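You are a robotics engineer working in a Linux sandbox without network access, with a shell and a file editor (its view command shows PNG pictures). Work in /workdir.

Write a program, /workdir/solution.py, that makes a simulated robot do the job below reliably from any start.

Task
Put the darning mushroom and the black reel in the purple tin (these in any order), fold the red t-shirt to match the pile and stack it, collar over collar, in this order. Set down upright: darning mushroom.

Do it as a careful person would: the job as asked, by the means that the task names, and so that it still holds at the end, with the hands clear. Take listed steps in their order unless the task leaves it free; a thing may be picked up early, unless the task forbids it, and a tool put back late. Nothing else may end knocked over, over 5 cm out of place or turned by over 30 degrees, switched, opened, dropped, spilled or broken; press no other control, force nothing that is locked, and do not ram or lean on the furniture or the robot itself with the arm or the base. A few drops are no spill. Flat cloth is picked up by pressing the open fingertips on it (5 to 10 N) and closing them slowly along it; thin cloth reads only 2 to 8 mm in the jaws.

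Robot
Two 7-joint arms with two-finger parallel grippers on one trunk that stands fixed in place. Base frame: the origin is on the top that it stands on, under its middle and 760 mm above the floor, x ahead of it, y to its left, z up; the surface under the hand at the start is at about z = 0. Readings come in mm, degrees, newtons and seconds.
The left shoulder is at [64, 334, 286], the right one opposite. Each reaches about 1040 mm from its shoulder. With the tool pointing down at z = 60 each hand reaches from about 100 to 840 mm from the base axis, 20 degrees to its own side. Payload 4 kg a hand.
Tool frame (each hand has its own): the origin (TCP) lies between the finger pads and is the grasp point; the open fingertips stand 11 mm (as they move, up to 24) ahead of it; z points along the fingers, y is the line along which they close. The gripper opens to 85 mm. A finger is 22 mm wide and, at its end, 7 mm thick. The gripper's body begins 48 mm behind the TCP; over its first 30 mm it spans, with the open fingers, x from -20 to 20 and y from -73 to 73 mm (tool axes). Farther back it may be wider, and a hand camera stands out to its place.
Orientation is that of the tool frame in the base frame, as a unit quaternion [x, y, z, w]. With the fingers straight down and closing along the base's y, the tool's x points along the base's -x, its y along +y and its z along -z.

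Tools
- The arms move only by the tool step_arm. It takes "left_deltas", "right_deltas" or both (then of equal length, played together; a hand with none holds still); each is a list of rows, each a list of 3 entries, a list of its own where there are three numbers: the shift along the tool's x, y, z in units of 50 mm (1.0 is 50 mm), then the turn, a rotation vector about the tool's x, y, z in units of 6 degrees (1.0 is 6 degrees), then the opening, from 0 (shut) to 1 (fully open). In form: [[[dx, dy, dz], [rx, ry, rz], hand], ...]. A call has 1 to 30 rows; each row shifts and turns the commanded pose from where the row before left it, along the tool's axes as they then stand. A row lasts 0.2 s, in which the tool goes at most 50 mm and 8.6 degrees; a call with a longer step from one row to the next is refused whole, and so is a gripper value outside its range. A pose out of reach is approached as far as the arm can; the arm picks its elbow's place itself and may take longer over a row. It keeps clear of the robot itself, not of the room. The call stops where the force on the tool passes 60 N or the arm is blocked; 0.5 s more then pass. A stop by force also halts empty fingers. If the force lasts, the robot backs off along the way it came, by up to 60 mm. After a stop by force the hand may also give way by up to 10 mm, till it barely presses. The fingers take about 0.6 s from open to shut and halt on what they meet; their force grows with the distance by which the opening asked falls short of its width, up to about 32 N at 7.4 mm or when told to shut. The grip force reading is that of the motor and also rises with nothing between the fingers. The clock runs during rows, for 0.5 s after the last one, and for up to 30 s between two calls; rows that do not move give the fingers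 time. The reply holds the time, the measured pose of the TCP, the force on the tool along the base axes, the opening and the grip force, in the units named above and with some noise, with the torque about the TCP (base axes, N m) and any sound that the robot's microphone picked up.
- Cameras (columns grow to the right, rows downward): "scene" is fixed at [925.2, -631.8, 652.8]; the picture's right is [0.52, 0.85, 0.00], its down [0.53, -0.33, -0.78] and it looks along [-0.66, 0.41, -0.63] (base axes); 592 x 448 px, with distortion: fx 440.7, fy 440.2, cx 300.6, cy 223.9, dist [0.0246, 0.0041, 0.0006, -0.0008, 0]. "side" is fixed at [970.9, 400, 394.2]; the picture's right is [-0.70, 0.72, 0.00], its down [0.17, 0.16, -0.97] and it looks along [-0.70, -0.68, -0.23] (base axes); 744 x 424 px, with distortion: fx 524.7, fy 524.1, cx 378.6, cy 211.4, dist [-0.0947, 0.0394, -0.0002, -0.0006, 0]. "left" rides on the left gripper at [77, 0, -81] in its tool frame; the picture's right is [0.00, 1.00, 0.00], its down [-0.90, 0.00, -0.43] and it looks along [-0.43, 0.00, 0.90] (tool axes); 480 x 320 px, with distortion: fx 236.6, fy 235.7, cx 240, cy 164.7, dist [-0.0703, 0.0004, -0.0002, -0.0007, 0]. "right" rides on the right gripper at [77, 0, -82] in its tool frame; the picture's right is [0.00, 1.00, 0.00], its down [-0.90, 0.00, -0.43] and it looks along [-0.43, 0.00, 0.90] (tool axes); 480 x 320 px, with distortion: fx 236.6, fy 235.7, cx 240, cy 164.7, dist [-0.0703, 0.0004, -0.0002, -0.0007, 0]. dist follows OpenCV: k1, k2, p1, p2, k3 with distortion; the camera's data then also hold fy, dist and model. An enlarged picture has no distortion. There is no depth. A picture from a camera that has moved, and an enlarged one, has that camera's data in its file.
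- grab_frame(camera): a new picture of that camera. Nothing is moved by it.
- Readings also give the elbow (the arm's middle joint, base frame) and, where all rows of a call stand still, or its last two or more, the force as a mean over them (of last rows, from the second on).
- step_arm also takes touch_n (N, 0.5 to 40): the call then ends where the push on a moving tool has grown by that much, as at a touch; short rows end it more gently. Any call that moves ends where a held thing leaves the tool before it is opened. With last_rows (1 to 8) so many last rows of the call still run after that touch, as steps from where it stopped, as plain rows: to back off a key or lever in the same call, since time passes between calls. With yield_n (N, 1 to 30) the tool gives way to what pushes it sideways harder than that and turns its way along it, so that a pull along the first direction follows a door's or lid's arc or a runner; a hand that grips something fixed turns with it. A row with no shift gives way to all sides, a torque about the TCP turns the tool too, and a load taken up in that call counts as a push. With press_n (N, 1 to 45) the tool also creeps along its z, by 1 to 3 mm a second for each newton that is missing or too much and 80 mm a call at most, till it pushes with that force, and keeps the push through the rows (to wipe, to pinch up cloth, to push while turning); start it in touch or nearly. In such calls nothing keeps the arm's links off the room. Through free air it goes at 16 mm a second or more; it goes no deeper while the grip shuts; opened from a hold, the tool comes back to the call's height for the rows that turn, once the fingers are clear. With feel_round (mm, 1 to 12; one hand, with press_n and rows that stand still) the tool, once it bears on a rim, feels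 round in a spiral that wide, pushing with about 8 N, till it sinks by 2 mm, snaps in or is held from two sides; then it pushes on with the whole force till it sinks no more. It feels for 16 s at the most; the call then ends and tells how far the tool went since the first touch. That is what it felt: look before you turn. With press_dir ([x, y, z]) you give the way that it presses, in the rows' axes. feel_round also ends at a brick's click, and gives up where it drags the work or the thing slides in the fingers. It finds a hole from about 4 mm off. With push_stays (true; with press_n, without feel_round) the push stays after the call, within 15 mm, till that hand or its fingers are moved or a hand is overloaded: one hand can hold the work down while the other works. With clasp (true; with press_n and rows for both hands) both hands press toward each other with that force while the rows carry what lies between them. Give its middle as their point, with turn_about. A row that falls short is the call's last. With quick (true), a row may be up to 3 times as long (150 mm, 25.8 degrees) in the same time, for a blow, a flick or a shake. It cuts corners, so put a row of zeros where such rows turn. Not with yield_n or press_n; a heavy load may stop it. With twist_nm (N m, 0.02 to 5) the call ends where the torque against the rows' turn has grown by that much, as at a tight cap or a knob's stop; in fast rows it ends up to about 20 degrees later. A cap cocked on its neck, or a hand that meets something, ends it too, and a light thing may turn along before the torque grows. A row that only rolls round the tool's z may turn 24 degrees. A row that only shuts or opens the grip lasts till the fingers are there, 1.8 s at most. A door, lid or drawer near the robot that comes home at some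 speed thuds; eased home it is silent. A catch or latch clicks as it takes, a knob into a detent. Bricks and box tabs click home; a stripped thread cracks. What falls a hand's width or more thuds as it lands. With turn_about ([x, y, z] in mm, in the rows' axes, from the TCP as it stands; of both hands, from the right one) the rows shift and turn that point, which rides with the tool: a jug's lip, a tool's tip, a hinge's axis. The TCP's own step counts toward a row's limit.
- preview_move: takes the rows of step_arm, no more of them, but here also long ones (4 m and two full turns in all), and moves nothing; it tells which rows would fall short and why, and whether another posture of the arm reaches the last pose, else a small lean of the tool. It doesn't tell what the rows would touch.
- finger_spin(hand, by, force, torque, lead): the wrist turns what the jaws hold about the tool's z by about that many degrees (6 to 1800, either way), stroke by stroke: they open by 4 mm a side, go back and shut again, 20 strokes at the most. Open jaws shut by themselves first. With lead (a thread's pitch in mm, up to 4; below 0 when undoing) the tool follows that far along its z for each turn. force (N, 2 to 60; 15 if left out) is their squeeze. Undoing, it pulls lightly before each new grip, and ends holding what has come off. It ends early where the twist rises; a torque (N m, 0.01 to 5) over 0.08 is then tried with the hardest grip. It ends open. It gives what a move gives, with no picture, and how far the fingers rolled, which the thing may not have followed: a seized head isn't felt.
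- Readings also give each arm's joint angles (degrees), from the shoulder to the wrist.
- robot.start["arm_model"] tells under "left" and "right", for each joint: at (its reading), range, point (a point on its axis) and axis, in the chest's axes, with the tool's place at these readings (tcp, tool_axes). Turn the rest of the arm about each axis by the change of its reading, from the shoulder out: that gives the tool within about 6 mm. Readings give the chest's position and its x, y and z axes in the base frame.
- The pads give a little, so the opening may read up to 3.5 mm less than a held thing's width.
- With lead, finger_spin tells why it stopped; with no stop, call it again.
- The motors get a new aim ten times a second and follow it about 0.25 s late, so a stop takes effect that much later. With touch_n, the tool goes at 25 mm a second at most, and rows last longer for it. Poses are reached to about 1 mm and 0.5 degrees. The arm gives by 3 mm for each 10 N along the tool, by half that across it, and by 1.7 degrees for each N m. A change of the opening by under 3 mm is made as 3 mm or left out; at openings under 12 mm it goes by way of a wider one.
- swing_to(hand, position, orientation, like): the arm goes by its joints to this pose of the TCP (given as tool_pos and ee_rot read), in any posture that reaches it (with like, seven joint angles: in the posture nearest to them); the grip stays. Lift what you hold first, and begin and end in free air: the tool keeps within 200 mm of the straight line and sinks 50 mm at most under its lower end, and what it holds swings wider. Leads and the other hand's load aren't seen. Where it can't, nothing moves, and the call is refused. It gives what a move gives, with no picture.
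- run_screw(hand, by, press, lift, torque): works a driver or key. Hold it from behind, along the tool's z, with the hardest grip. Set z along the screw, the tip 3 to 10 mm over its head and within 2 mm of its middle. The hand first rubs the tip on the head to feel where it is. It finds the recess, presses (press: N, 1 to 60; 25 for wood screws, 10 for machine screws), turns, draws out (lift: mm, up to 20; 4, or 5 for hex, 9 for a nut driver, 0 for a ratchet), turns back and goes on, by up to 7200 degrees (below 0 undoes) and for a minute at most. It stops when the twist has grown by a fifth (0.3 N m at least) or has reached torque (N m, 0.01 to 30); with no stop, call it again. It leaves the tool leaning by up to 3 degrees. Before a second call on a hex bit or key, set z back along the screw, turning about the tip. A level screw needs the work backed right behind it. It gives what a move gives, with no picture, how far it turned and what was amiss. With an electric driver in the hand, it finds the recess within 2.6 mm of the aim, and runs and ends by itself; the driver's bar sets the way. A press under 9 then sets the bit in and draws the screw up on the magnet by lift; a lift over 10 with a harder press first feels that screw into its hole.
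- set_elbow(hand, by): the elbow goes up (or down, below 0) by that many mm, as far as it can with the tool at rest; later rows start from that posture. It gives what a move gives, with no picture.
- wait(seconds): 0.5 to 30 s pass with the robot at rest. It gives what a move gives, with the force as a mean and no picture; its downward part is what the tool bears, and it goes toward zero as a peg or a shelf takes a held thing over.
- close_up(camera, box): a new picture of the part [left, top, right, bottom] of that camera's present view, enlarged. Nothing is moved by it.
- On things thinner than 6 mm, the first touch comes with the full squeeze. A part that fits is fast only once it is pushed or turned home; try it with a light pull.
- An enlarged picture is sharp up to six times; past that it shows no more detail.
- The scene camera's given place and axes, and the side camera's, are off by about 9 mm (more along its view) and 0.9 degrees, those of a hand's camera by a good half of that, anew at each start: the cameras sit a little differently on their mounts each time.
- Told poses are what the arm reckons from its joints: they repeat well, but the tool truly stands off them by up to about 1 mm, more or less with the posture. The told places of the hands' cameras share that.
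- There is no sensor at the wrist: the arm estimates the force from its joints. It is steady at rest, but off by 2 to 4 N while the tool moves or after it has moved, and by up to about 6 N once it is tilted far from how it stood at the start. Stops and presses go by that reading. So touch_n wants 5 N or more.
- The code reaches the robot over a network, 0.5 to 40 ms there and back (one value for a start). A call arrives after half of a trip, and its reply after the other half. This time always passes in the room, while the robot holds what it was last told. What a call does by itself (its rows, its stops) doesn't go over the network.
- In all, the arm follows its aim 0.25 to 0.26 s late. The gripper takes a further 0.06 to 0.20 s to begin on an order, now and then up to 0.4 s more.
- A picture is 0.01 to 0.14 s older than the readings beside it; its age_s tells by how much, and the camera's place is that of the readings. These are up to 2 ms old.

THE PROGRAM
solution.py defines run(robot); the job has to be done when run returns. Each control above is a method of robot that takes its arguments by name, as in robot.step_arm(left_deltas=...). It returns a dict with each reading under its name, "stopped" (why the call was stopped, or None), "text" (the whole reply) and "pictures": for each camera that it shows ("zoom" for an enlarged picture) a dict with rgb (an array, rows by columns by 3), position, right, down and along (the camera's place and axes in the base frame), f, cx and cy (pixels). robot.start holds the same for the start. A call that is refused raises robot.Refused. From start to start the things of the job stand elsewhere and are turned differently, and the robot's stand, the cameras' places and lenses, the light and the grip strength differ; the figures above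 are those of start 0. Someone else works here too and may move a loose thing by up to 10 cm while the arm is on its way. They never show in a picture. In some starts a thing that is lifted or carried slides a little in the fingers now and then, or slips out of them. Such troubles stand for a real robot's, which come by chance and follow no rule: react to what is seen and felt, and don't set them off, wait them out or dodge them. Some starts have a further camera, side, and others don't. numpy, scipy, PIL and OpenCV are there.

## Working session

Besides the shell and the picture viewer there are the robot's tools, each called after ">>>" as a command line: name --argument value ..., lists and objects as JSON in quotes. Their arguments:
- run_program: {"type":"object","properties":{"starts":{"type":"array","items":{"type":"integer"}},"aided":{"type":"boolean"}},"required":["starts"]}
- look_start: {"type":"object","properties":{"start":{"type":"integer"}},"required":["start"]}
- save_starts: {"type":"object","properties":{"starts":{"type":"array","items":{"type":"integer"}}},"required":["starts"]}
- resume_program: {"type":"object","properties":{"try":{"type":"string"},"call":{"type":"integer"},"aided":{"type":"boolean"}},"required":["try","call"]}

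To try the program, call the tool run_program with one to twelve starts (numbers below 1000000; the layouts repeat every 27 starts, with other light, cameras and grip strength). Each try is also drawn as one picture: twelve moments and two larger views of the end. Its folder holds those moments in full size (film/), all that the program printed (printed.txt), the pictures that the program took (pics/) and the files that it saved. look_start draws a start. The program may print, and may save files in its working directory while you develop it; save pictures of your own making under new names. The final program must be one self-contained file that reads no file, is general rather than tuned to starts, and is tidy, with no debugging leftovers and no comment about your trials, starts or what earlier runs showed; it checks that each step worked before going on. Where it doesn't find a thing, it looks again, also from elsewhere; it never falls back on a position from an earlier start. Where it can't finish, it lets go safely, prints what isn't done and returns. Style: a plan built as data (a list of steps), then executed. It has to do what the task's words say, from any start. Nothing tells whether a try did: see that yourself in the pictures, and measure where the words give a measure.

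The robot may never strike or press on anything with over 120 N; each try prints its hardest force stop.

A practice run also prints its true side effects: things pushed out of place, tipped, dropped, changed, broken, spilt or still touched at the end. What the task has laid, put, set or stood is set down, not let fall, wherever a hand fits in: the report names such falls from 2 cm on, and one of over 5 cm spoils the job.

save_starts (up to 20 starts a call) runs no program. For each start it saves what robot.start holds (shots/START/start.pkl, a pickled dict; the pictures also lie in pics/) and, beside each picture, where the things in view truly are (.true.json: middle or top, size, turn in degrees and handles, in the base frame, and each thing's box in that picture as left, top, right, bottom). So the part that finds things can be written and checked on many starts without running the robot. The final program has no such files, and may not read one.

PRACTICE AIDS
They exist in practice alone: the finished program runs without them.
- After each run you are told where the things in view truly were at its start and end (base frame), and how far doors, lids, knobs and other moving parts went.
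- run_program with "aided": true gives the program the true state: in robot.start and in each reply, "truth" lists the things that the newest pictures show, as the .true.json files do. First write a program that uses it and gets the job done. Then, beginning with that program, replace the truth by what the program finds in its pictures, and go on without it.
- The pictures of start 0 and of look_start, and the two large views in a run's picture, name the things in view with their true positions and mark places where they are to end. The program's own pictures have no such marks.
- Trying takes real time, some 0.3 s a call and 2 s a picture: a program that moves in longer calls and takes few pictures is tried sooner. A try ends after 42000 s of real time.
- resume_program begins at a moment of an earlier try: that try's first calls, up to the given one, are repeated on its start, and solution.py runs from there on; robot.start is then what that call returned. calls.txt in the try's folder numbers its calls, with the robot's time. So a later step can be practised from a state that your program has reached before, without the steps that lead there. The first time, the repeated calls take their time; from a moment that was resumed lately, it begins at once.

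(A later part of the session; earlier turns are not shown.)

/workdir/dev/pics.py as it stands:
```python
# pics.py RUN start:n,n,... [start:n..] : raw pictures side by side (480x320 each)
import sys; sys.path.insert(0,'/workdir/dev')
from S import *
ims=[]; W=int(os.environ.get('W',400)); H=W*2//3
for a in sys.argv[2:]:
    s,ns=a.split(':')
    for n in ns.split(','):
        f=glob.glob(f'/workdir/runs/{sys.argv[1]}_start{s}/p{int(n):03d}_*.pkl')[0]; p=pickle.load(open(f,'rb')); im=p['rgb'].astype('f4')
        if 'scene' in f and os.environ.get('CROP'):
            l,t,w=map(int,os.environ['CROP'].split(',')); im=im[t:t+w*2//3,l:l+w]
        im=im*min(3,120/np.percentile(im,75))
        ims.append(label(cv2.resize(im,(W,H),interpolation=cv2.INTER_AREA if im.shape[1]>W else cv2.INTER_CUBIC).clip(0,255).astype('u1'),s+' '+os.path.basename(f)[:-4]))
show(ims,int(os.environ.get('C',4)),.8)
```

```bash
cd /workdir; for f in $(grep -l "STEP stack" runs/*/log.txt); do echo "== $f"; awk '/STEP halve/{f=1} f' $f | grep -E "^(TIPS|DRIFT|LOOK|CORR|##|FOLDED)|carry t" | sed -E 's/ j\[[^]]*\]//g; s/cmd\[[^]]*\] //g' | cut -c1-190; done 2>&1 | tail -150
```

```text
## stack the shirt on the pile: the folded shirt is not of the pile's size
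LOOK p235_look_left.pkl t=956.0 wall=18073 spread 0.38 truth [[407, -80, 56], [361, 46, 54], [404, 68, 61], [387, 4, 55], [327, -59, 53]] 0.32 88.0
## spread the shirt face down: the cloth is not where it was seen
LOOK p240_look_left.pkl t=968.9 wall=18158 spread 0.41 truth [[407, -80, 56], [361, 46, 54], [404, 68, 61], [387, 4, 55], [327, -59, 53]] 0.32 86.0
## spread the shirt face down: the cloth is not where it was seen
LOOK p246_look_left.pkl t=987.1 wall=18223 spread 0.39 truth [[407, -80, 56], [361, 46, 54], [404, 68, 61], [387, 4, 55], [327, -59, 53]] 0.32 86.0
## spread the shirt face down: the cloth is not where it was seen
LOOK p251_look_left.pkl t=1003.6 wall=18302 spread 0.41 truth [[407, -80, 56], [361, 46, 54], [404, 68, 61], [387, 4, 55], [327, -59, 53]] 0.32 86.0
## spread the shirt face down: the cloth is not where it was seen
LOOK p256_look_left.pkl t=1012.3 wall=18343 spread 0.41 truth [[407, -80, 56], [361, 46, 54], [404, 68, 61], [387, 4, 55], [327, -59, 53]] 0.32 86.0
## spread the shirt face down: the cloth is not where it was seen
LOOK p262_look_left.pkl t=1030.5 wall=18409 spread 0.39 truth [[407, -80, 56], [361, 46, 54], [404, 68, 61], [387, 4, 55], [327, -59, 53]] 0.32 86.0
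## spread the shirt face down: the cloth is not where it was seen
LOOK p267_look_left.pkl t=1049.0 wall=18489 spread 0.41 truth [[407, -80, 56], [361, 46, 54], [404, 68, 61], [387, 4, 55], [327, -59, 53]] 0.32 86.0
## spread the shirt face down: the cloth is not where it was seen
LOOK p272_look_left.pkl t=1065.6 wall=18546 spread 0.41 truth [[407, -80, 56], [361, 46, 54], [404, 68, 61], [387, 4, 55], [327, -59, 53]] 0.32 86.0
## spread the shirt face down: the cloth is not where it was seen
## not done: spread the shirt face down; fold in the shirt's left side; fold in the shirt's right side; fold the shirt's upper half down; stack the shirt on the pile
== runs/027_start1096/log.txt
LOOK p117_look_right.pkl t=500.9 wall=10833 spread 0.52 truth [[112, -240, 18], [115, -212, 9], [403, -126, 10], [403, -103, 22], [468, -60, 2]] 0.55 39.0
FOLDED 430 [[-3, -86], [432, 111]] pile [[-363, -592], [80, -270]] area 789 ridges 0.32
CORR p118_pinch_left.pkl [2, -1]
CORR p119_pinch_right.pkl [1, -5]
TIPS shut left z[2.7, -0.3] pitch 13.5 lean 6 F9 g6.0 | right z[3.0, -0.3] pitch 14.4 lean -36 F6 g7.2
  . carry t=531.7 n22 [306s] l [351 -52 139 -65 0 -7] F[0 -1 0] g5.2 | r [403 -158 135 -65 -13 35] F[-2 0 -1] g6.4 
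DRIFT p123_carry_right.pkl [-10, 1]
  . carry t=534.3 n8 [166s] l [239 -100 24 -65 3 -5] F[1 0 2] g5.2 | r [290 -207 30 -65 -22 29] F[-2 1 -2] g6.4 
LOOK p129_look_left.pkl t=542.3 wall=11923 spread 0.27 truth [[265, -166, 9], [270, -129, 9], [310, -163, 27], [316, -158, 8], [226, -170, 3]] 0.29 40.0
FOLDED 221 [[150, -98], [369, 104]] pile [[-220, -526], [26, -276]] area 406 ridges 0.14
LOOK p132_look_right.pkl t=554.4 wall=11957 spread 0.27 truth [[265, -166, 9], [270, -129, 9], [310, -163, 27], [316, -158, 8], [226, -170, 3]] 0.29 40.0
FOLDED 222 [[143, -100], [361, 100]] pile [[-216, -526], [35, -271]] area 404 ridges 0.14
CORR p133_pinch_left.pkl [2, 1]
CORR p134_pinch_right.pkl [1, 5]
TIPS shut left z[7.7, 4.2] pitch 14.8 lean -0 F4 g6.4 | right z[6.6, 3.2] pitch 14.4 lean 36 F12 g8.0
  . carry t=584.9 n27 [538s] l [350 339 73 -90 -8 0] F[0 -2 1] g6.0 | r [346 207 69 -69 -11 27] F[0 1 0] g6.8 
LOOK p142_look_left.pkl t=598.4 wall=13229 spread 0.27 truth [[356, 256, 58], [360, 287, 57], [380, 239, 75], [404, 242, 56], [304, 278, 58]] 0.29 84.0
FOLDED 222 [[-114, -110], [106, 92]] pile [[-114, -110], [106, 92]] area 407 ridges 0.1
## all steps are done
== runs/029_start2166/log.txt
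LOOK p100_look_right.pkl t=434.4 wall=8055 spread 0.52 truth [[122, -303, 16], [117, -251, 11], [428, -203, 12], [461, -164, 7], [513, -142, 2]] 0.54 30.0
FOLDED 430 [[-3, -102], [428, 98]] pile [[-344, -628], [101, -346]] area 781 ridges 0.38
CORR p101_pinch_left.pkl [8, 3]
CORR p102_pinch_right.pkl [6, 1]
TIPS shut left z[3.2, -0.3] pitch 14.6 lean 12 F5 g6.9 | right z[2.4, -0.4] pitch 12.2 lean -30 F9 g6.3
  . carry t=462.8 n15 [191s] l [347 -137 130 -73 0 -14] F[1 -1 0] g5.7 | r [381 -245 129 -73 -6 28] F[2 2 0] g5.7 
DRIFT p106_carry_right.pkl [-12, 2]
  . carry t=464.9 n6 [117s] l [234 -168 24 -73 3 -11] F[0 -1 1] g5.7 | r [264 -276 30 -73 -18 33] F[3 2 0] g5.7 
LOOK p112_look_right.pkl t=478.9 wall=9012 spread 0.27 truth [[225, -264, 13], [219, -212, 9], [303, -228, 19], [265, -240, 5], [198, -225, 5]] 0.28 38.0
FOLDED 225 [[89, -97], [312, 105]] pile [[-247, -594], [-12, -368]] area 403 ridges 0.2
LOOK p115_look_right.pkl t=487.3 wall=9038 spread 0.27 truth [[225, -264, 13], [219, -212, 9], [303, -228, 19], [265, -240, 5], [198, -225, 5]] 0.28 38.0
FOLDED 228 [[91, -99], [309, 98]] pile [[-244, -588], [-10, -364]] area 403 ridges 0.19
CORR p116_pinch_left.pkl [-1, 2]
CORR p117_pinch_right.pkl [12, -4]
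TIPS shut left z[7.0, 3.0] pitch 15.0 lean 12 F6 g8.4 | right z[3.0, -0.4] pitch 14.2 lean 42 F7 g8.1
  . carry t=519.2 n29 [363s] l [338 345 75 -94 -7 13] F[1 0 1] g7.5 | r [355 203 74 -70 -13 34] F[2 1 -1] g7.5 
LOOK p125_look_left.pkl t=532.0 wall=10249 spread 0.26 truth [[331, 244, 63], [324, 289, 64], [400, 272, 66], [374, 269, 56], [295, 284, 52]] 0.27 101.0
FOLDED 228 [[-120, -83], [104, 121]] pile [[-120, -83], [104, 121]] area 399 ridges 0.32
CORR p126_pinch_left.pkl [0, -2]
CORR p127_pinch_right.pkl [-3, 2]
TIPS shut left z[53.5, 49.7] pitch 14.9 lean -30 F5 g8.7 | right z[57.3, 53.6] pitch 14.5 lean 12 F6 g8.1
  . carry t=560.8 n21 [315s] l [347 344 76 94 3 -36] F[3 -3 -2] g8.4 | r [345 224 72 94 -1 12] F[2 3 1] g7.2 
LOOK p135_look_left.pkl t=574.4 wall=11366 spread 0.26 truth [[341, 231, 66], [344, 279, 64], [409, 254, 64], [391, 244, 59], [324, 282, 52]] 0.27 104.0
FOLDED 228 [[-109, -115], [107, 96]] pile [[-111, -98], [109, 115]] area 386 ridges 0.46
## all steps are done
== runs/029_start2169/log.txt
LOOK p191_look_right.pkl t=826.9 wall=13051 spread 0.52 truth [[461, -481, 16], [387, -448, 10], [693, -311, 20], [677, -360, 19], [758, -261, 2]] 0.54 30.0
FOLDED 430 [[1, -92], [429, 117]] pile [[-394, -492], [42, -227]] area 778 ridges 0.57
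CORR p192_pinch_left.pkl [5, -2]
CORR p193_pinch_right.pkl [3, 0]
TIPS shut left z[3.1, 0.1] pitch 14.6 lean 42 F6 g6.1 | right z[3.7, 0.2] pitch 14.0 lean 12 F9 g7.6
  . carry t=847.8 n12 [129s] l [496 -352 130 -58 7 -42] F[2 1 1] g5.7 | r [568 -467 121 -58 7 -7] F[0 1 -1] g6.1 
DRIFT p197_carry_right.pkl [0, -1]
  . carry t=850.3 n8 [90s] l [406 -409 33 -58 26 -26] F[0 2 2] g5.7 | r [480 -522 28 -57 -3 -10] F[-1 0 0] g6.5 
LOOK p203_look_right.pkl t=862.3 wall=13661 spread 0.27 truth [[455, -476, 8], [387, -447, 9], [434, -429, 5], [517, -473, 10], [398, -486, 6]] 0.27 40.0
FOLDED 225 [[-10, -103], [208, 100]] pile [[-404, -447], [-162, -216]] area 410 ridges 0.45
LOOK p206_look_right.pkl t=868.5 wall=13681 spread 0.27 truth [[455, -476, 8], [387, -447, 9], [434, -429, 5], [517, -473, 10], [398, -486, 6]] 0.27 40.0
FOLDED 226 [[-13, -103], [208, 98]] pile [[-402, -461], [-159, -233]] area 408 ridges 0.45
CORR p207_pinch_left.pkl [2, -5]
CORR p208_pinch_right.pkl [-1, 4]
TIPS shut left z[8.9, 5.1] pitch 14.3 lean -25 F9 g8.7 | right z[7.8, 4.0] pitch 14.5 lean 18 F12 g8.7
  . carry t=893.4 n17 [287s] l [521 89 247 -48 14 -16] F[3 -4 0] g8.0 | r [603 7 242 -48 -2 24] F[-2 2 0] g8.4 
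  . carry t=897.2 n16 [130s] l [364 12 73 -46 8 -9] F[5 -3 2] g8.0 | r [450 -72 74 -46 -16 18] F[-1 4 0] g8.4 
LOOK p216_look_left.pkl t=909.5 wall=14923 spread 0.27 truth [[414, -46, 57], [347, -26, 60], [390, -6, 55], [481, -33, 61], [363, -67, 52]] 0.29 87.0
FOLDED 226 [[-117, -110], [98, 93]] pile [[-117, -110], [98, 93]] area 409 ridges 0.2
## all steps are done
== runs/029_start2170/log.txt
LOOK p172_look_right.pkl t=692.0 wall=12093 spread 0.51 truth [[114, -264, 11], [101, -224, 11], [431, -170, 17], [409, -100, 16], [510, -119, 2]] 0.53 32.0
FOLDED 430 [[-4, -98], [431, 102]] pile [[-349, -604], [100, -320]] area 770 ridges 0.56
CORR p173_pinch_left.pkl [4, 1]
CORR p174_pinch_right.pkl [3, 2]
TIPS shut left z[3.4, 0.1] pitch 14.7 lean 0 F6 g5.9 | right z[3.0, 0.0] pitch 14.2 lean -36 F5 g5.9
  . carry t=713.9 n17 [148s] l [338 -107 134 -73 0 0] F[2 0 -1] g4.5 | r [375 -225 132 -72 -7 35] F[-1 -1 0] g3.8 
DRIFT p178_carry_right.pkl [-13, 16]
  . carry t=716.0 n6 [79s] l [227 -124 24 -73 0 0] F[1 0 2] g4.5 | r [252 -245 33 -72 -20 38] F[-1 0 0] g3.8 
LOOK p185_look_right.pkl t=731.8 wall=12769 spread 0.27 truth [[220, -211, 5], [207, -168, 7], [268, -213, 20], [261, -137, 14], [181, -195, 2]] 0.28 36.0
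FOLDED 225 [[88, -96], [312, 114]] pile [[-255, -559], [-20, -342]] area 404 ridges 0.59
LOOK p188_look_right.pkl t=740.7 wall=12797 spread 0.27 truth [[220, -211, 5], [207, -168, 7], [268, -213, 20], [261, -137, 14], [181, -195, 2]] 0.28 36.0
FOLDED 225 [[87, -101], [309, 96]] pile [[-280, -545], [-51, -340]] area 404 ridges 0.59
CORR p189_pinch_left.pkl [0, 9]
CORR p190_pinch_right.pkl [-2, 1]
TIPS shut left z[5.7, 1.7] pitch 14.9 lean -1 F8 g8.4 | right z[6.5, 3.2] pitch 14.4 lean 42 F9 g7.7
  . carry t=769.6 n17 [186s] l [484 221 244 -80 0 0] F[0 -1 1] g8.0 | r [498 90 247 -68 -7 38] F[-1 -1 1] g6.6 
  . carry t=773.5 n17 [185s] l [348 352 72 -80 -8 -1] F[1 0 1] g8.0 | r [350 220 78 -68 -13 33] F[0 -1 -1] g6.6 
LOOK p198_look_left.pkl t=786.6 wall=13726 spread 0.27 truth [[345, 236, 60], [324, 294, 60], [375, 245, 70], [397, 318, 65], [303, 272, 53]] 0.28 88.0
FOLDED 225 [[-116, -103], [108, 96]] pile [[-116, -103], [108, 96]] area 401 ridges 0.59
## all steps are done
== runs/029_start2173/log.txt
LOOK p135_look_right.pkl t=552.5 wall=9754 spread 0.53 truth [[468, -548, 11], [428, -490, 12], [599, -287, 24], [669, -267, 12], [744, -244, 2]] 0.55 32.0
FOLDED 430 [[0, -105], [438, 104]] pile [[-418, -462], [27, -252]] area 800 ridges 0.53
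CORR p136_pinch_right.pkl [5, -2]
TIPS shut right z[2.3, -1.0] pitch 14.0 lean 12 F9 g7.1
  . carry t=574.2 n4 [71s] l [681 -214 68 -47 18 -24] F[1 0 -1] g68.3 | r [753 -335 21 -47 7 0] F[-2 3 2] g6.1 
CORR p138_pinch_left.pkl [-1, 0]
TIPS shut left z[4.0, 0.8] pitch 13.8 lean 30 F8 g6.8
  . carry t=586.3 n17 [200s] l [538 -349 123 -47 14 -35] F[2 -1 -1] g6.1 | r [629 -446 133 -47 14 0] F[0 2 -1] g6.1 
DRIFT p141_carry_right.pkl [-5, -12]
  . carry t=588.5 n7 [106s] l [458 -431 30 -47 19 -32] F[2 0 -1] g6.5 | r [546 -530 24 -47 4 -4] F[2 1 2] g6.1 
LOOK p147_look_right.pkl t=601.4 wall=10931 spread 0.27 truth [[507, -515, 9], [469, -453, 7], [446, -394, 15], [574, -459, 9], [462, -519, 2]] 0.28 36.0
FOLDED 226 [[36, -106], [260, 95]] pile [[-379, -453], [-151, -255]] area 410 ridges 0.43
LOOK p150_look_right.pkl t=606.8 wall=10953 spread 0.27 truth [[507, -515, 9], [469, -453, 7], [446, -394, 15], [574, -459, 9], [462, -519, 2]] 0.28 36.0
FOLDED 229 [[35, -98], [260, 98]] pile [[-392, -446], [-161, -245]] area 410 ridges 0.44
CORR p151_pinch_left.pkl [-2, -3]
CORR p152_pinch_right.pkl [-4, 2]
TIPS shut left z[10.3, 6.6] pitch 14.6 lean -36 F4 g8.8 | right z[7.8, 4.0] pitch 14.5 lean 6 F12 g8.5
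  . carry t=631.6 n20 [325s] l [535 194 247 -36 28 -21] F[3 0 -1] g8.2 | r [631 113 252 -37 6 21] F[-1 3 1] g8.2 
  . carry t=636.5 n19 [313s] l [370 -5 75 -37 24 -8] F[2 -1 -1] g7.5 | r [461 -93 73 -37 -10 7] F[-1 3 0] g8.2 
LOOK p160_look_left.pkl t=649.1 wall=12348 spread 0.27 truth [[430, -96, 62], [387, -27, 56], [359, 30, 63], [497, -34, 59], [393, -90, 55]] 0.29 85.0
FOLDED 229 [[-115, -112], [104, 91]] pile [[-115, -112], [104, 91]] area 400 ridges 0.46
## all steps are done
== runs/029_start2182/log.txt
LOOK p161_look_right.pkl t=655.7 wall=11263 spread 0.50 truth [[127, -301, 17], [133, -257, 6], [448, -159, 10], [415, -122, 22], [507, -121, 2]] 0.53 34.0
FOLDED 430 [[-6, -82], [423, 105]] pile [[-340, -618], [98, -334]] area 751 ridges 0.49
CORR p162_pinch_left.pkl [6, 1]
CORR p163_pinch_right.pkl [9, -4]
TIPS shut left z[3.1, -0.4] pitch 14.5 lean 12 F6 g7.1 | right z[3.8, 0.5] pitch 14.1 lean -30 F11 g7.1
  . carry t=684.9 n17 [169s] l [339 -120 128 -68 0 -14] F[2 -2 0] g6.5 | r [380 -226 129 -68 -7 28] F[0 -2 2] g4.1 
DRIFT p167_carry_right.pkl [-4, -10]
  . carry t=687.1 n7 [96s] l [234 -169 24 -68 5 -11] F[0 0 1] g6.8 | r [279 -274 30 -68 -18 25] F[2 -1 2] g4.1 
LOOK p173_look_left.pkl t=694.8 wall=12042 spread 0.24 truth [[223, -254, 14], [221, -223, 6], [265, -241, 31], [283, -203, 5], [220, -236, 34]] 0.25 43.0
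FOLDED 225 [[70, -103], [301, 95]] pile [[-265, -603], [-1, -365]] area 363 ridges 0.52
LOOK p176_look_right.pkl t=706.9 wall=12079 spread 0.24 truth [[223, -254, 14], [221, -223, 6], [265, -241, 31], [283, -203, 5], [220, -236, 34]] 0.25 43.0
FOLDED 227 [[79, -96], [292, 97]] pile [[-269, -593], [-6, -355]] area 364 ridges 0.52
CORR p177_pinch_left.pkl [-2, 8]
CORR p178_pinch_right.pkl [-5, 2]
TIPS shut left z[7.1, 3.4] pitch 14.4 lean -0 F5 g8.0 | right z[6.2, 2.5] pitch 14.4 lean 30 F13 g8.8
  . carry t=737.8 n17 [200s] l [492 210 244 -81 0 -4] F[1 0 0] g7.1 | r [519 82 234 -70 -2 31] F[0 2 2] g7.7 
  . carry t=742.3 n16 [180s] l [349 355 71 -90 -8 0] F[2 -1 1] g6.8 | r [359 224 76 -69 -11 28] F[1 0 1] g7.7 
LOOK p186_look_left.pkl t=755.6 wall=13062 spread 0.24 truth [[328, 271, 64], [340, 294, 56], [374, 262, 81], [425, 296, 55], [309, 284, 52]] 0.25 90.0
FOLDED 227 [[-122, -104], [101, 88]] pile [[-122, -104], [101, 88]] area 367 ridges 0.6
## all steps are done
```

```bash
cd /workdir; ls runs/029_start2170 | grep -E "^p(18[89]|19)"; ls runs/027_start1096 | grep -E "^p(13[2-9]|14)"; W=400 C=4 python3 dev/pics.py 029 2170:189,191,192,194,195,193 2173:153,154,155,156,157 2182:181; cp view/a.png view/b.png;  W=400 C=4 python3 dev/pics.py 027 1096:133,135,136,137,138,139,140,142
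```

```text
p188_look_right.note
p188_look_right.pkl
p189_pinch_left.note
p189_pinch_left.pkl
p190_pinch_right.note
p190_pinch_right.pkl
p191_pinch_left.pkl
p192_pinch_right.pkl
p193_letgo_scene.pkl
p194_letgo_left.pkl
p195_letgo_right.pkl
p196_letgo_left.pkl
p197_letgo_right.pkl
p198_look_left.note
p198_look_left.pkl
p199_start_zleft.pkl
p132_look_right.note
p132_look_right.pkl
p133_pinch_left.note
p133_pinch_left.pkl
p134_pinch_right.note
p134_pinch_right.pkl
p135_pinch_left.pkl
p136_pinch_right.pkl
p137_letgo_scene.pkl
p138_letgo_left.pkl
p139_letgo_right.pkl
p140_letgo_left.pkl
p141_letgo_right.pkl
p142_look_left.note
p142_look_left.pkl
p143_start_zleft.pkl
p144_end_scene.pkl
p145_end_side.pkl
```

View /workdir/view/b.png

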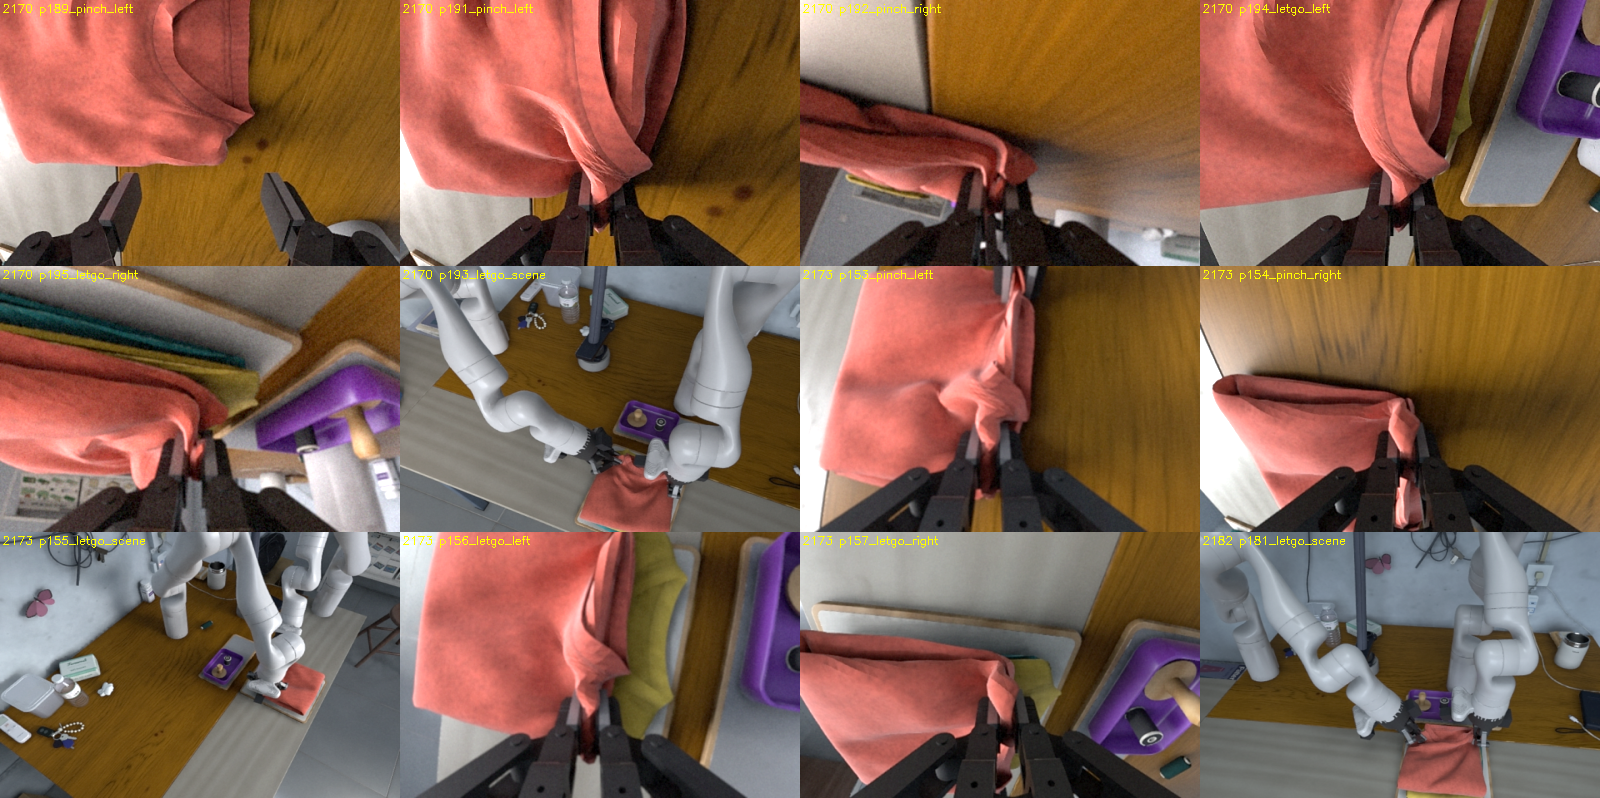

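```bash
cd /workdir; grep -E "^(FIND|##|TIN)|stow t|  !" runs/029_start2185/log.txt | sed -E 's/ j\[[^]]*\]//g' | head -40 | cut -c1-170; ls runs/029_start2185 | head -60 | tr '\n' ' '; grep -l "left the tool" runs/*/log.txt | tr '\n' ' '; grep -h -B1 "left the tool" runs/*/log.txt | grep -E "^  \. " | awk '{print $2}' | sort | uniq -c
```

```text
TIN p005_things_left.pkl [309, -208] -51 true [309.0, -208.0, 27.0] 131.0
FIND p006_things_zleft.pkl darning mushroom True [203, -127] 0.97 true [203.0, -127.0, 41.0] 0
FIND p007_things_zleft.pkl black reel True [232, -57] 0.91 true [230.0, -58.0, 29.0] 0
FIND p008_approach_left.pkl darning mushroom True [203, -129] 0.88 true [203.0, -127.0, 41.0] 0
  . stow t=14.2 n4 [5s] l [201 -128 35 167 -6 1] F[0 -1 -1] g49.1 
  . stow t=15.3 n1 [4s] l [201 -128 35 167 -6 1] F[0 -1 -1] g27.2 
  . stow t=16.4 n1 [5s] l [201 -128 35 167 -6 1] F[0 -1 -1] g21.1 
  . stow t=19.3 n11 [12s] l [325 -232 84 167 -6 1] F[1 0 -2] g21.1 
TIN p009_stow_left.pkl [309, -210] -48 true [309.0, -208.0, 27.0] 131.0
  . stow t=20.2 n1 [4s] l [326 -233 85 167 -6 1] F[2 0 -1] g21.1 
  . stow t=24.4 n20 [16s] l [327 -233 39 167 -6 1] F[1 -2 0] g21.1 
  ! stopped in row 18 (left hand): the force on the tool changed by as much as was asked; the commanded pose now lies on the row's line, as far along as the tool got
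  . stow t=25.7 n3 [6s] l [327 -233 39 167 -6 1] F[1 -2 0] g35.6 
  . stow t=27.0 n4 [4s] l [327 -232 129 167 -6 1] F[0 0 -2] g35.6 
FIND p010_stow_left.pkl darning mushroom True [330, -233] 0.79 true [329.0, -232.0, 45.0] 0
TIN p011_things_left.pkl [311, -206] -48 true [309.0, -208.0, 27.0] 131.0
FIND p012_things_zleft.pkl black reel True [233, -57] 0.89 true [230.0, -58.0, 29.0] 0
FIND p013_things_zleft.pkl darning mushroom True [332, -232] 0.81 true [329.0, -232.0, 45.0] 0
FIND p014_approach_left.pkl black reel True [230, -58] 0.88 true [230.0, -58.0, 29.0] 0
  . stow t=37.4 n4 [5s] l [229 -58 18 159 0 0] F[1 0 -1] g53.6 
  . stow t=38.3 n1 [3s] l [229 -58 18 159 0 0] F[0 0 -1] g31.6 
  . stow t=39.2 n1 [4s] l [229 -58 18 159 0 0] F[1 0 -1] g24.4 
  . stow t=41.7 n10 [9s] l [290 -183 67 159 0 0] F[0 0 -2] g24.4 
TIN p015_stow_left.pkl [309, -208] -51 true [309.0, -208.0, 27.0] 131.0
  . stow t=42.7 n1 [3s] l [289 -184 67 159 0 0] F[0 0 -2] g24.4 
  . stow t=46.6 n20 [13s] l [289 -184 22 159 0 0] F[0 0 2] g24.4 
  ! stopped in row 17 (left hand): the force on the tool changed by as much as was asked; the commanded pose now lies on the row's line, as far along as the tool got
  . stow t=47.9 n3 [4s] l [289 -184 22 159 0 0] F[0 1 0] g39.6 
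  . stow t=49.2 n4 [3s] l [289 -184 112 159 0 0] F[0 0 -2] g39.6 
FIND p016_stow_left.pkl black reel True [289, -184] 0.93 true [289.0, -184.0, 33.0] 0
  ! stopped in row 7 (right hand): the force on the tool changed by as much as was asked; the commanded pose now lies on the row's line, as far along as the tool got
## fold the shirt's upper half down: the folded shirt is not square
  ! stopped in row 7 (right hand): the force on the tool changed by as much as was asked; the commanded pose now lies on the row's line, as far along as the tool got
  ! stopped in row 7 (right hand): the force on the tool changed by as much as was asked; the commanded pose now lies on the row's line, as far along as the tool got
calls.txt desk.note film.png log.txt p000_cal_left.pkl p001_cal_right.pkl p002_cal_left.pkl p003_cal_right.pkl p004_start_scene.pkl p005_things_left.pkl p006_things_zleft.pkl p007_things_zleft.pkl p008_approach_left.pkl p009_stow_left.pkl p010_stow_left.pkl p011_things_left.pkl p012_things_zleft.pkl p013_things_zleft.pkl p014_approach_left.pkl p015_stow_left.pkl p016_stow_left.pkl p017_desk_scene.pkl p018_desk_scene.pkl p019_pile_left.pkl p020_pile_zleft.pkl p021_desk_right.pkl p022_desk_right.pkl p023_desk_right.pkl p024_look_right.note p024_look_right.pkl p025_pinch_right.note p025_pinch_right.pkl p026_pinch_right.pkl p027_letgo_scene.pkl p028_letgo_right.pkl p029_letgo_right.pkl p030_look_right.note p030_look_right.pkl p031_pinch_left.note p031_pinch_left.pkl p032_pinch_right.note p032_pinch_right.pkl p033_pinch_left.pkl p034_pinch_right.pkl p035_letgo_scene.pkl p036_letgo_left.pkl p037_letgo_right.pkl p038_letgo_left.pkl p039_letgo_right.pkl p040_look_right.pkl p041_look_right.note p041_look_right.pkl p042_face_zright.note p042_face_zright.pkl p043_pinch_left.note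 p043_pinch_left.pkl p044_pinch_right.note p044_pinch_right.pkl p045_pinch_left.pkl p046_pinch_right.pkl runs/007_start10/log.txt runs/010_start11/log.txt runs/010_start13/log.txt runs/010_start19/log.txt runs/010_start25/log.txt runs/010_start3/log.txt runs/010_start9/log.txt runs/015_start8/log.txt runs/029_start2174/log.txt       1 carry
      3 recover
     11 stow
```

```bash
cd /workdir; for f in runs/007_start10 runs/010_start11 runs/010_start13 runs/015_start8; do echo == $f; grep -B2 -A4 "left the tool" $f/log.txt | sed -E 's/ j\[[^]]*\]//g' | cut -c1-150 | head -16; done; echo; for r in 011 012 013 014 015 016 017 018 019 020 021 022 023 024 025 026 027 028 029; do grep -h -E "^## (stand|put|stow).*(reel|mushroom)" runs/${r}_*/log.txt 2>/dev/null | sed "s/^/$r /"; done | cut -c1-150; grep -l "stow t" runs/*/log.txt | wc -l
```

```text
== runs/007_start10
   ! right hand out of reach, approached as far as the arm can: row 1 (row 1: the arm would meet the other arm; short by 33.0 mm and 5.0 degrees)
tension -12.287811038614919
stretch [92s] t=35.4 stopped in row 2 (right hand): the held thing left the tool; the commanded pose is now the measured one | l [ 440 -242 65] e81 F[
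   ! left hand out of reach, approached as far as the arm can: row 1 (row 1: the arm would meet the other arm; short by 21.0 mm and 1.0 degrees)
   ! right hand out of reach, approached as far as the arm can: row 1 (row 1: the arm would meet the other arm; short by 22.0 mm and 4.0 degrees)
   ! stopped in row 2 (right hand): the held thing left the tool; the commanded pose is now the measured one
tension -0.11999670795440452
dist 107.03550692629855
spread [166s] t=38.2  | l [531 -9 441] e1 F[-1 -1 0] g7.9/35 | r [543 -81 440] e5 F[ 0 2 -3] g0.0/30
  truth spread [[487, 27, 150], [561, 13, 145], [564, 18, 391], [521, -14, 437], [585, -27, 372]] 0.1 446.0
== runs/010_start11
  . stow t=62.5 n5 [6s] l [206 479 19 30 -10 -6] e3 F[-1 0 12] g54.7
  . stow t=64.1 n1 [9s] l [206 479 19 30 -10 -6] e7 F[2 0 3] g32.7
  ! stopped in row 1 (left hand): the held thing left the tool; the commanded pose is now the measured one
  trouble in stow stopped in row 1 (left hand): the held thing left the tool; the commanded pose is now the measured one
## put the black reel in the tin: stopped in row 1 (left hand): the held thing left the tool; the commanded pose is now the measured one
  . recover t=65.9 n4 [5s] l [205 480 25 31 -10 -5] e0 F[1 1 0] g45.2
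  . recover t=66.8 n2 [2s] l [205 480 110 31 -10 -5] e1 F[2 2 -1] g45.6
  . recover t=68.1 n4 [2s] r [414 23 420 45 0 7] e0 F[-2 -1 0] g45.2
  . recover t=68.8 n1 [1s] r [414 23 420 45 0 7] e0 F[-2 -1 0] g45.2
--
  . stow t=81.5 n1 [7s] l [211 465 19 13 -18 -4] e7 F[1 3 23] g30.8
  . stow t=82.8 n4 [6s] l [211 465 19 13 -18 -4] e8 F[1 1 -1] g24.3
  ! stopped in row 1 (left hand): the held thing left the tool; the commanded pose is now the measured one
  trouble in stow stopped in row 1 (left hand): the held thing left the tool; the commanded pose is now the measured one
## put the black reel in the tin: stopped in row 1 (left hand): the held thing left the tool; the commanded pose is now the measured one
  . recover t=84.9 n4 [9s] l [211 467 27 13 -17 -4] e0 F[0 1 -2] g45.6
== runs/010_start13
  . stow t=106.2 n4 [9s] l [378 -95 18 -53 0 0] e5 F[-2 2 4] g33.5
  ! stops so far: 2, the hardest at 60 N
  ! stopped in row 1 (left hand): the held thing left the tool; the commanded pose is now the measured one
  trouble in stow stopped in row 1 (left hand): the held thing left the tool; the commanded pose is now the measured one
## put the black reel in the tin: stopped in row 1 (left hand): the held thing left the tool; the commanded pose is now the measured one
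  . recover t=107.4 n4 [6s] l [373 -98 18 -53 0 -1] e2 F[-2 1 2] g33.5
  ! stops so far: 2, the hardest at 60 N
  ! stopped in row 1 (left hand): the held thing left the tool; the commanded pose is now the measured one
  . recover t=108.7 n4 [6s] r [486 -560 395 42 13 14] e0 F[0 1 0] g85.2
  ! stops so far: 2, the hardest at 60 N
  . recover t=109.5 n1 [4s] r [486 -560 395 42 13 14] e0 F[0 1 0] g85.2
  ! stops so far: 2, the hardest at 60 N
== runs/015_start8
  . stow t=15.9 n1 [3s] l [198 -119 36 167 0 0] F[1 0 1] g21.3 
  . stow t=17.4 n11 [4s] l [224 -137 85 167 0 0] F[1 0 0] g0.0 
  ! stopped in row 5 (left hand): the held thing left the tool; the commanded pose is now the measured one
  trouble in stow stopped in row 5 (left hand): the held thing left the tool; the commanded pose is now the measured one
## stand the darning mushroom in the tin: stopped in row 5 (left hand): the held thing left the tool; the commanded pose is now the measured one
  . recover t=18.6 n1 [2s] l [224 -137 85 167 0 0] F[0 0 0] g42.4 
  . recover t=19.3 n1 [1s] l [223 -137 111 167 0 0] F[0 -1 -2] g42.4 
  . things t=20.5 n2 [2s] l [224 -137 181 167 0 0] F[1 0 0] g42.4 
  . things t=22.5 swing [4s] l [305 -89 363 -158 -12 -12] F[0 1 1] g42.4 like[48 22 0 67 0 90 110]

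011 ## put the black reel in the tin: the black reel is not to be seen standing
011 ## put the black reel in the tin: the black reel is not to be seen standing
011 ## put the black reel in the tin: the black reel is not to be seen standing
011 ## put the black reel in the tin: the black reel is not to be seen standing
011 ## put the darning mushroom in the tin: the darning mushroom is not where it was seen
011 ## put the darning mushroom in the tin: the darning mushroom is not where it was seen
011 ## put the darning mushroom in the tin: a hand did not reach its pose
011 ## put the darning mushroom in the tin: a hand did not reach its pose
011 ## put the darning mushroom in the tin: a hand did not reach its pose
011 ## put the darning mushroom in the tin: a hand did not reach its pose
011 ## put the black reel in the tin: a hand did not reach its pose
015 ## stand the darning mushroom in the tin: stopped in row 5 (left hand): the held thing left the tool; the commanded pose is now the measured one
016 ## stand the black reel in the tin: the black reel is not where it was seen
027 ## stand the black reel in the tin: the black reel is not in the fingers
72
```

```bash
cd /workdir; grep -A14 "left the tool" runs/015_start8/log.txt | grep -E "FIND|##" | cut -c1-150; f=$(grep -l "reel is not in the fingers" runs/027_*/log.txt); echo $f; grep -B8 -A16 "reel is not in the fingers" $f | sed -E 's/ j\[[^]]*\]//g' | cut -c1-150 | head -40; grep -h "^FIND" runs/0{15,16,2}*/log.txt | awk '{print $NF}' | sort -n | uniq -c | tail -8
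```

```text
## stand the darning mushroom in the tin: stopped in row 5 (left hand): the held thing left the tool; the commanded pose is now the measured one
FIND p012_things_zleft.pkl darning mushroom True [201, -119] 1.0 true [201.0, -116.0, 41.0] 0
FIND p013_things_zleft.pkl black reel True [220, -50] 0.81 true [221.0, -47.0, 29.0] 0
FIND p014_approach_left.pkl darning mushroom True [201, -116] 0.85 true [201.0, -116.0, 41.0] 0
runs/027_start1100/log.txt
FIND p012_things_zleft.pkl black reel True [218, -50] 0.81 true [221.0, -47.0, 29.0] 0
FIND p013_things_zleft.pkl darning mushroom True [330, -217] 0.82 true [332.0, -215.0, 45.0] 0
  . approach t=35.4 swing [9s] l [218 -50 180 173 0 0] F[-1 1 -2] g40.0 like[67 20 0 102 0 58 120]
  . approach t=36.5 n3 [5s] l [218 -50 65 173 0 0] F[1 2 0] g53.5 
FIND p014_approach_left.pkl black reel True [222, -54] 0.86 true [225.0, -63.0, 29.0] 0
  . stow t=37.8 n4 [6s] l [222 -54 18 173 0 0] F[0 1 -1] g53.5 
  . stow t=39.0 n1 [4s] l [222 -54 18 173 0 0] F[0 1 -1] g31.1 
  . stow t=40.1 n1 [5s] l [222 -54 18 173 0 0] F[0 1 -1] g0.0 
  trouble in stow the black reel is not in the fingers
## stand the black reel in the tin: the black reel is not in the fingers
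  . recover t=41.2 n1 [4s] l [222 -54 18 173 0 0] F[0 1 0] g42.3 
  . recover t=42.1 n2 [3s] l [222 -53 111 173 0 0] F[-1 0 -2] g42.3 
  . things t=43.2 n2 [4s] l [222 -54 180 173 0 0] F[0 1 -1] g42.3 
  . things t=45.8 swing [9s] l [337 -64 364 -156 -16 -12] F[0 1 -1] g42.3 like[42 25 0 63 0 96 114]
TIN p017_things_left.pkl [306, -193] -45 true [311.0, -191.0, 27.0] 135.0
FIND p018_things_zleft.pkl black reel True [232, -106] 0.79 true [235.0, -104.0, 29.0] 0
FIND p019_things_zleft.pkl darning mushroom True [331, -217] 0.82 true [332.0, -215.0, 45.0] 0
  . approach t=53.9 swing [17s] l [233 -106 180 -54 0 0] F[0 0 0] g42.3 like[68 27 0 91 0 62 -15]
  . approach t=55.0 n3 [5s] l [233 -106 66 -54 0 0] F[1 2 0] g53.5 
FIND p020_approach_left.pkl black reel True [237, -106] 0.88 true [235.0, -104.0, 29.0] 0
  . stow t=56.4 n4 [5s] l [238 -107 18 -54 0 0] F[0 1 0] g53.5 
  . stow t=57.3 n1 [3s] l [238 -107 18 -54 0 0] F[-1 1 -1] g30.8 
  . stow t=58.2 n1 [5s] l [238 -107 18 -54 0 0] F[-1 1 0] g24.9 
  . stow t=60.1 n7 [12s] l [285 -170 67 -54 0 0] F[0 1 -2] g24.9 
TIN p021_stow_left.pkl [310, -191] -45 true [311.0, -191.0, 27.0] 135.0
  . stow t=61.2 n1 [6s] l [288 -168 67 -54 0 0] F[0 1 -2] g24.9 
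    397 0
```

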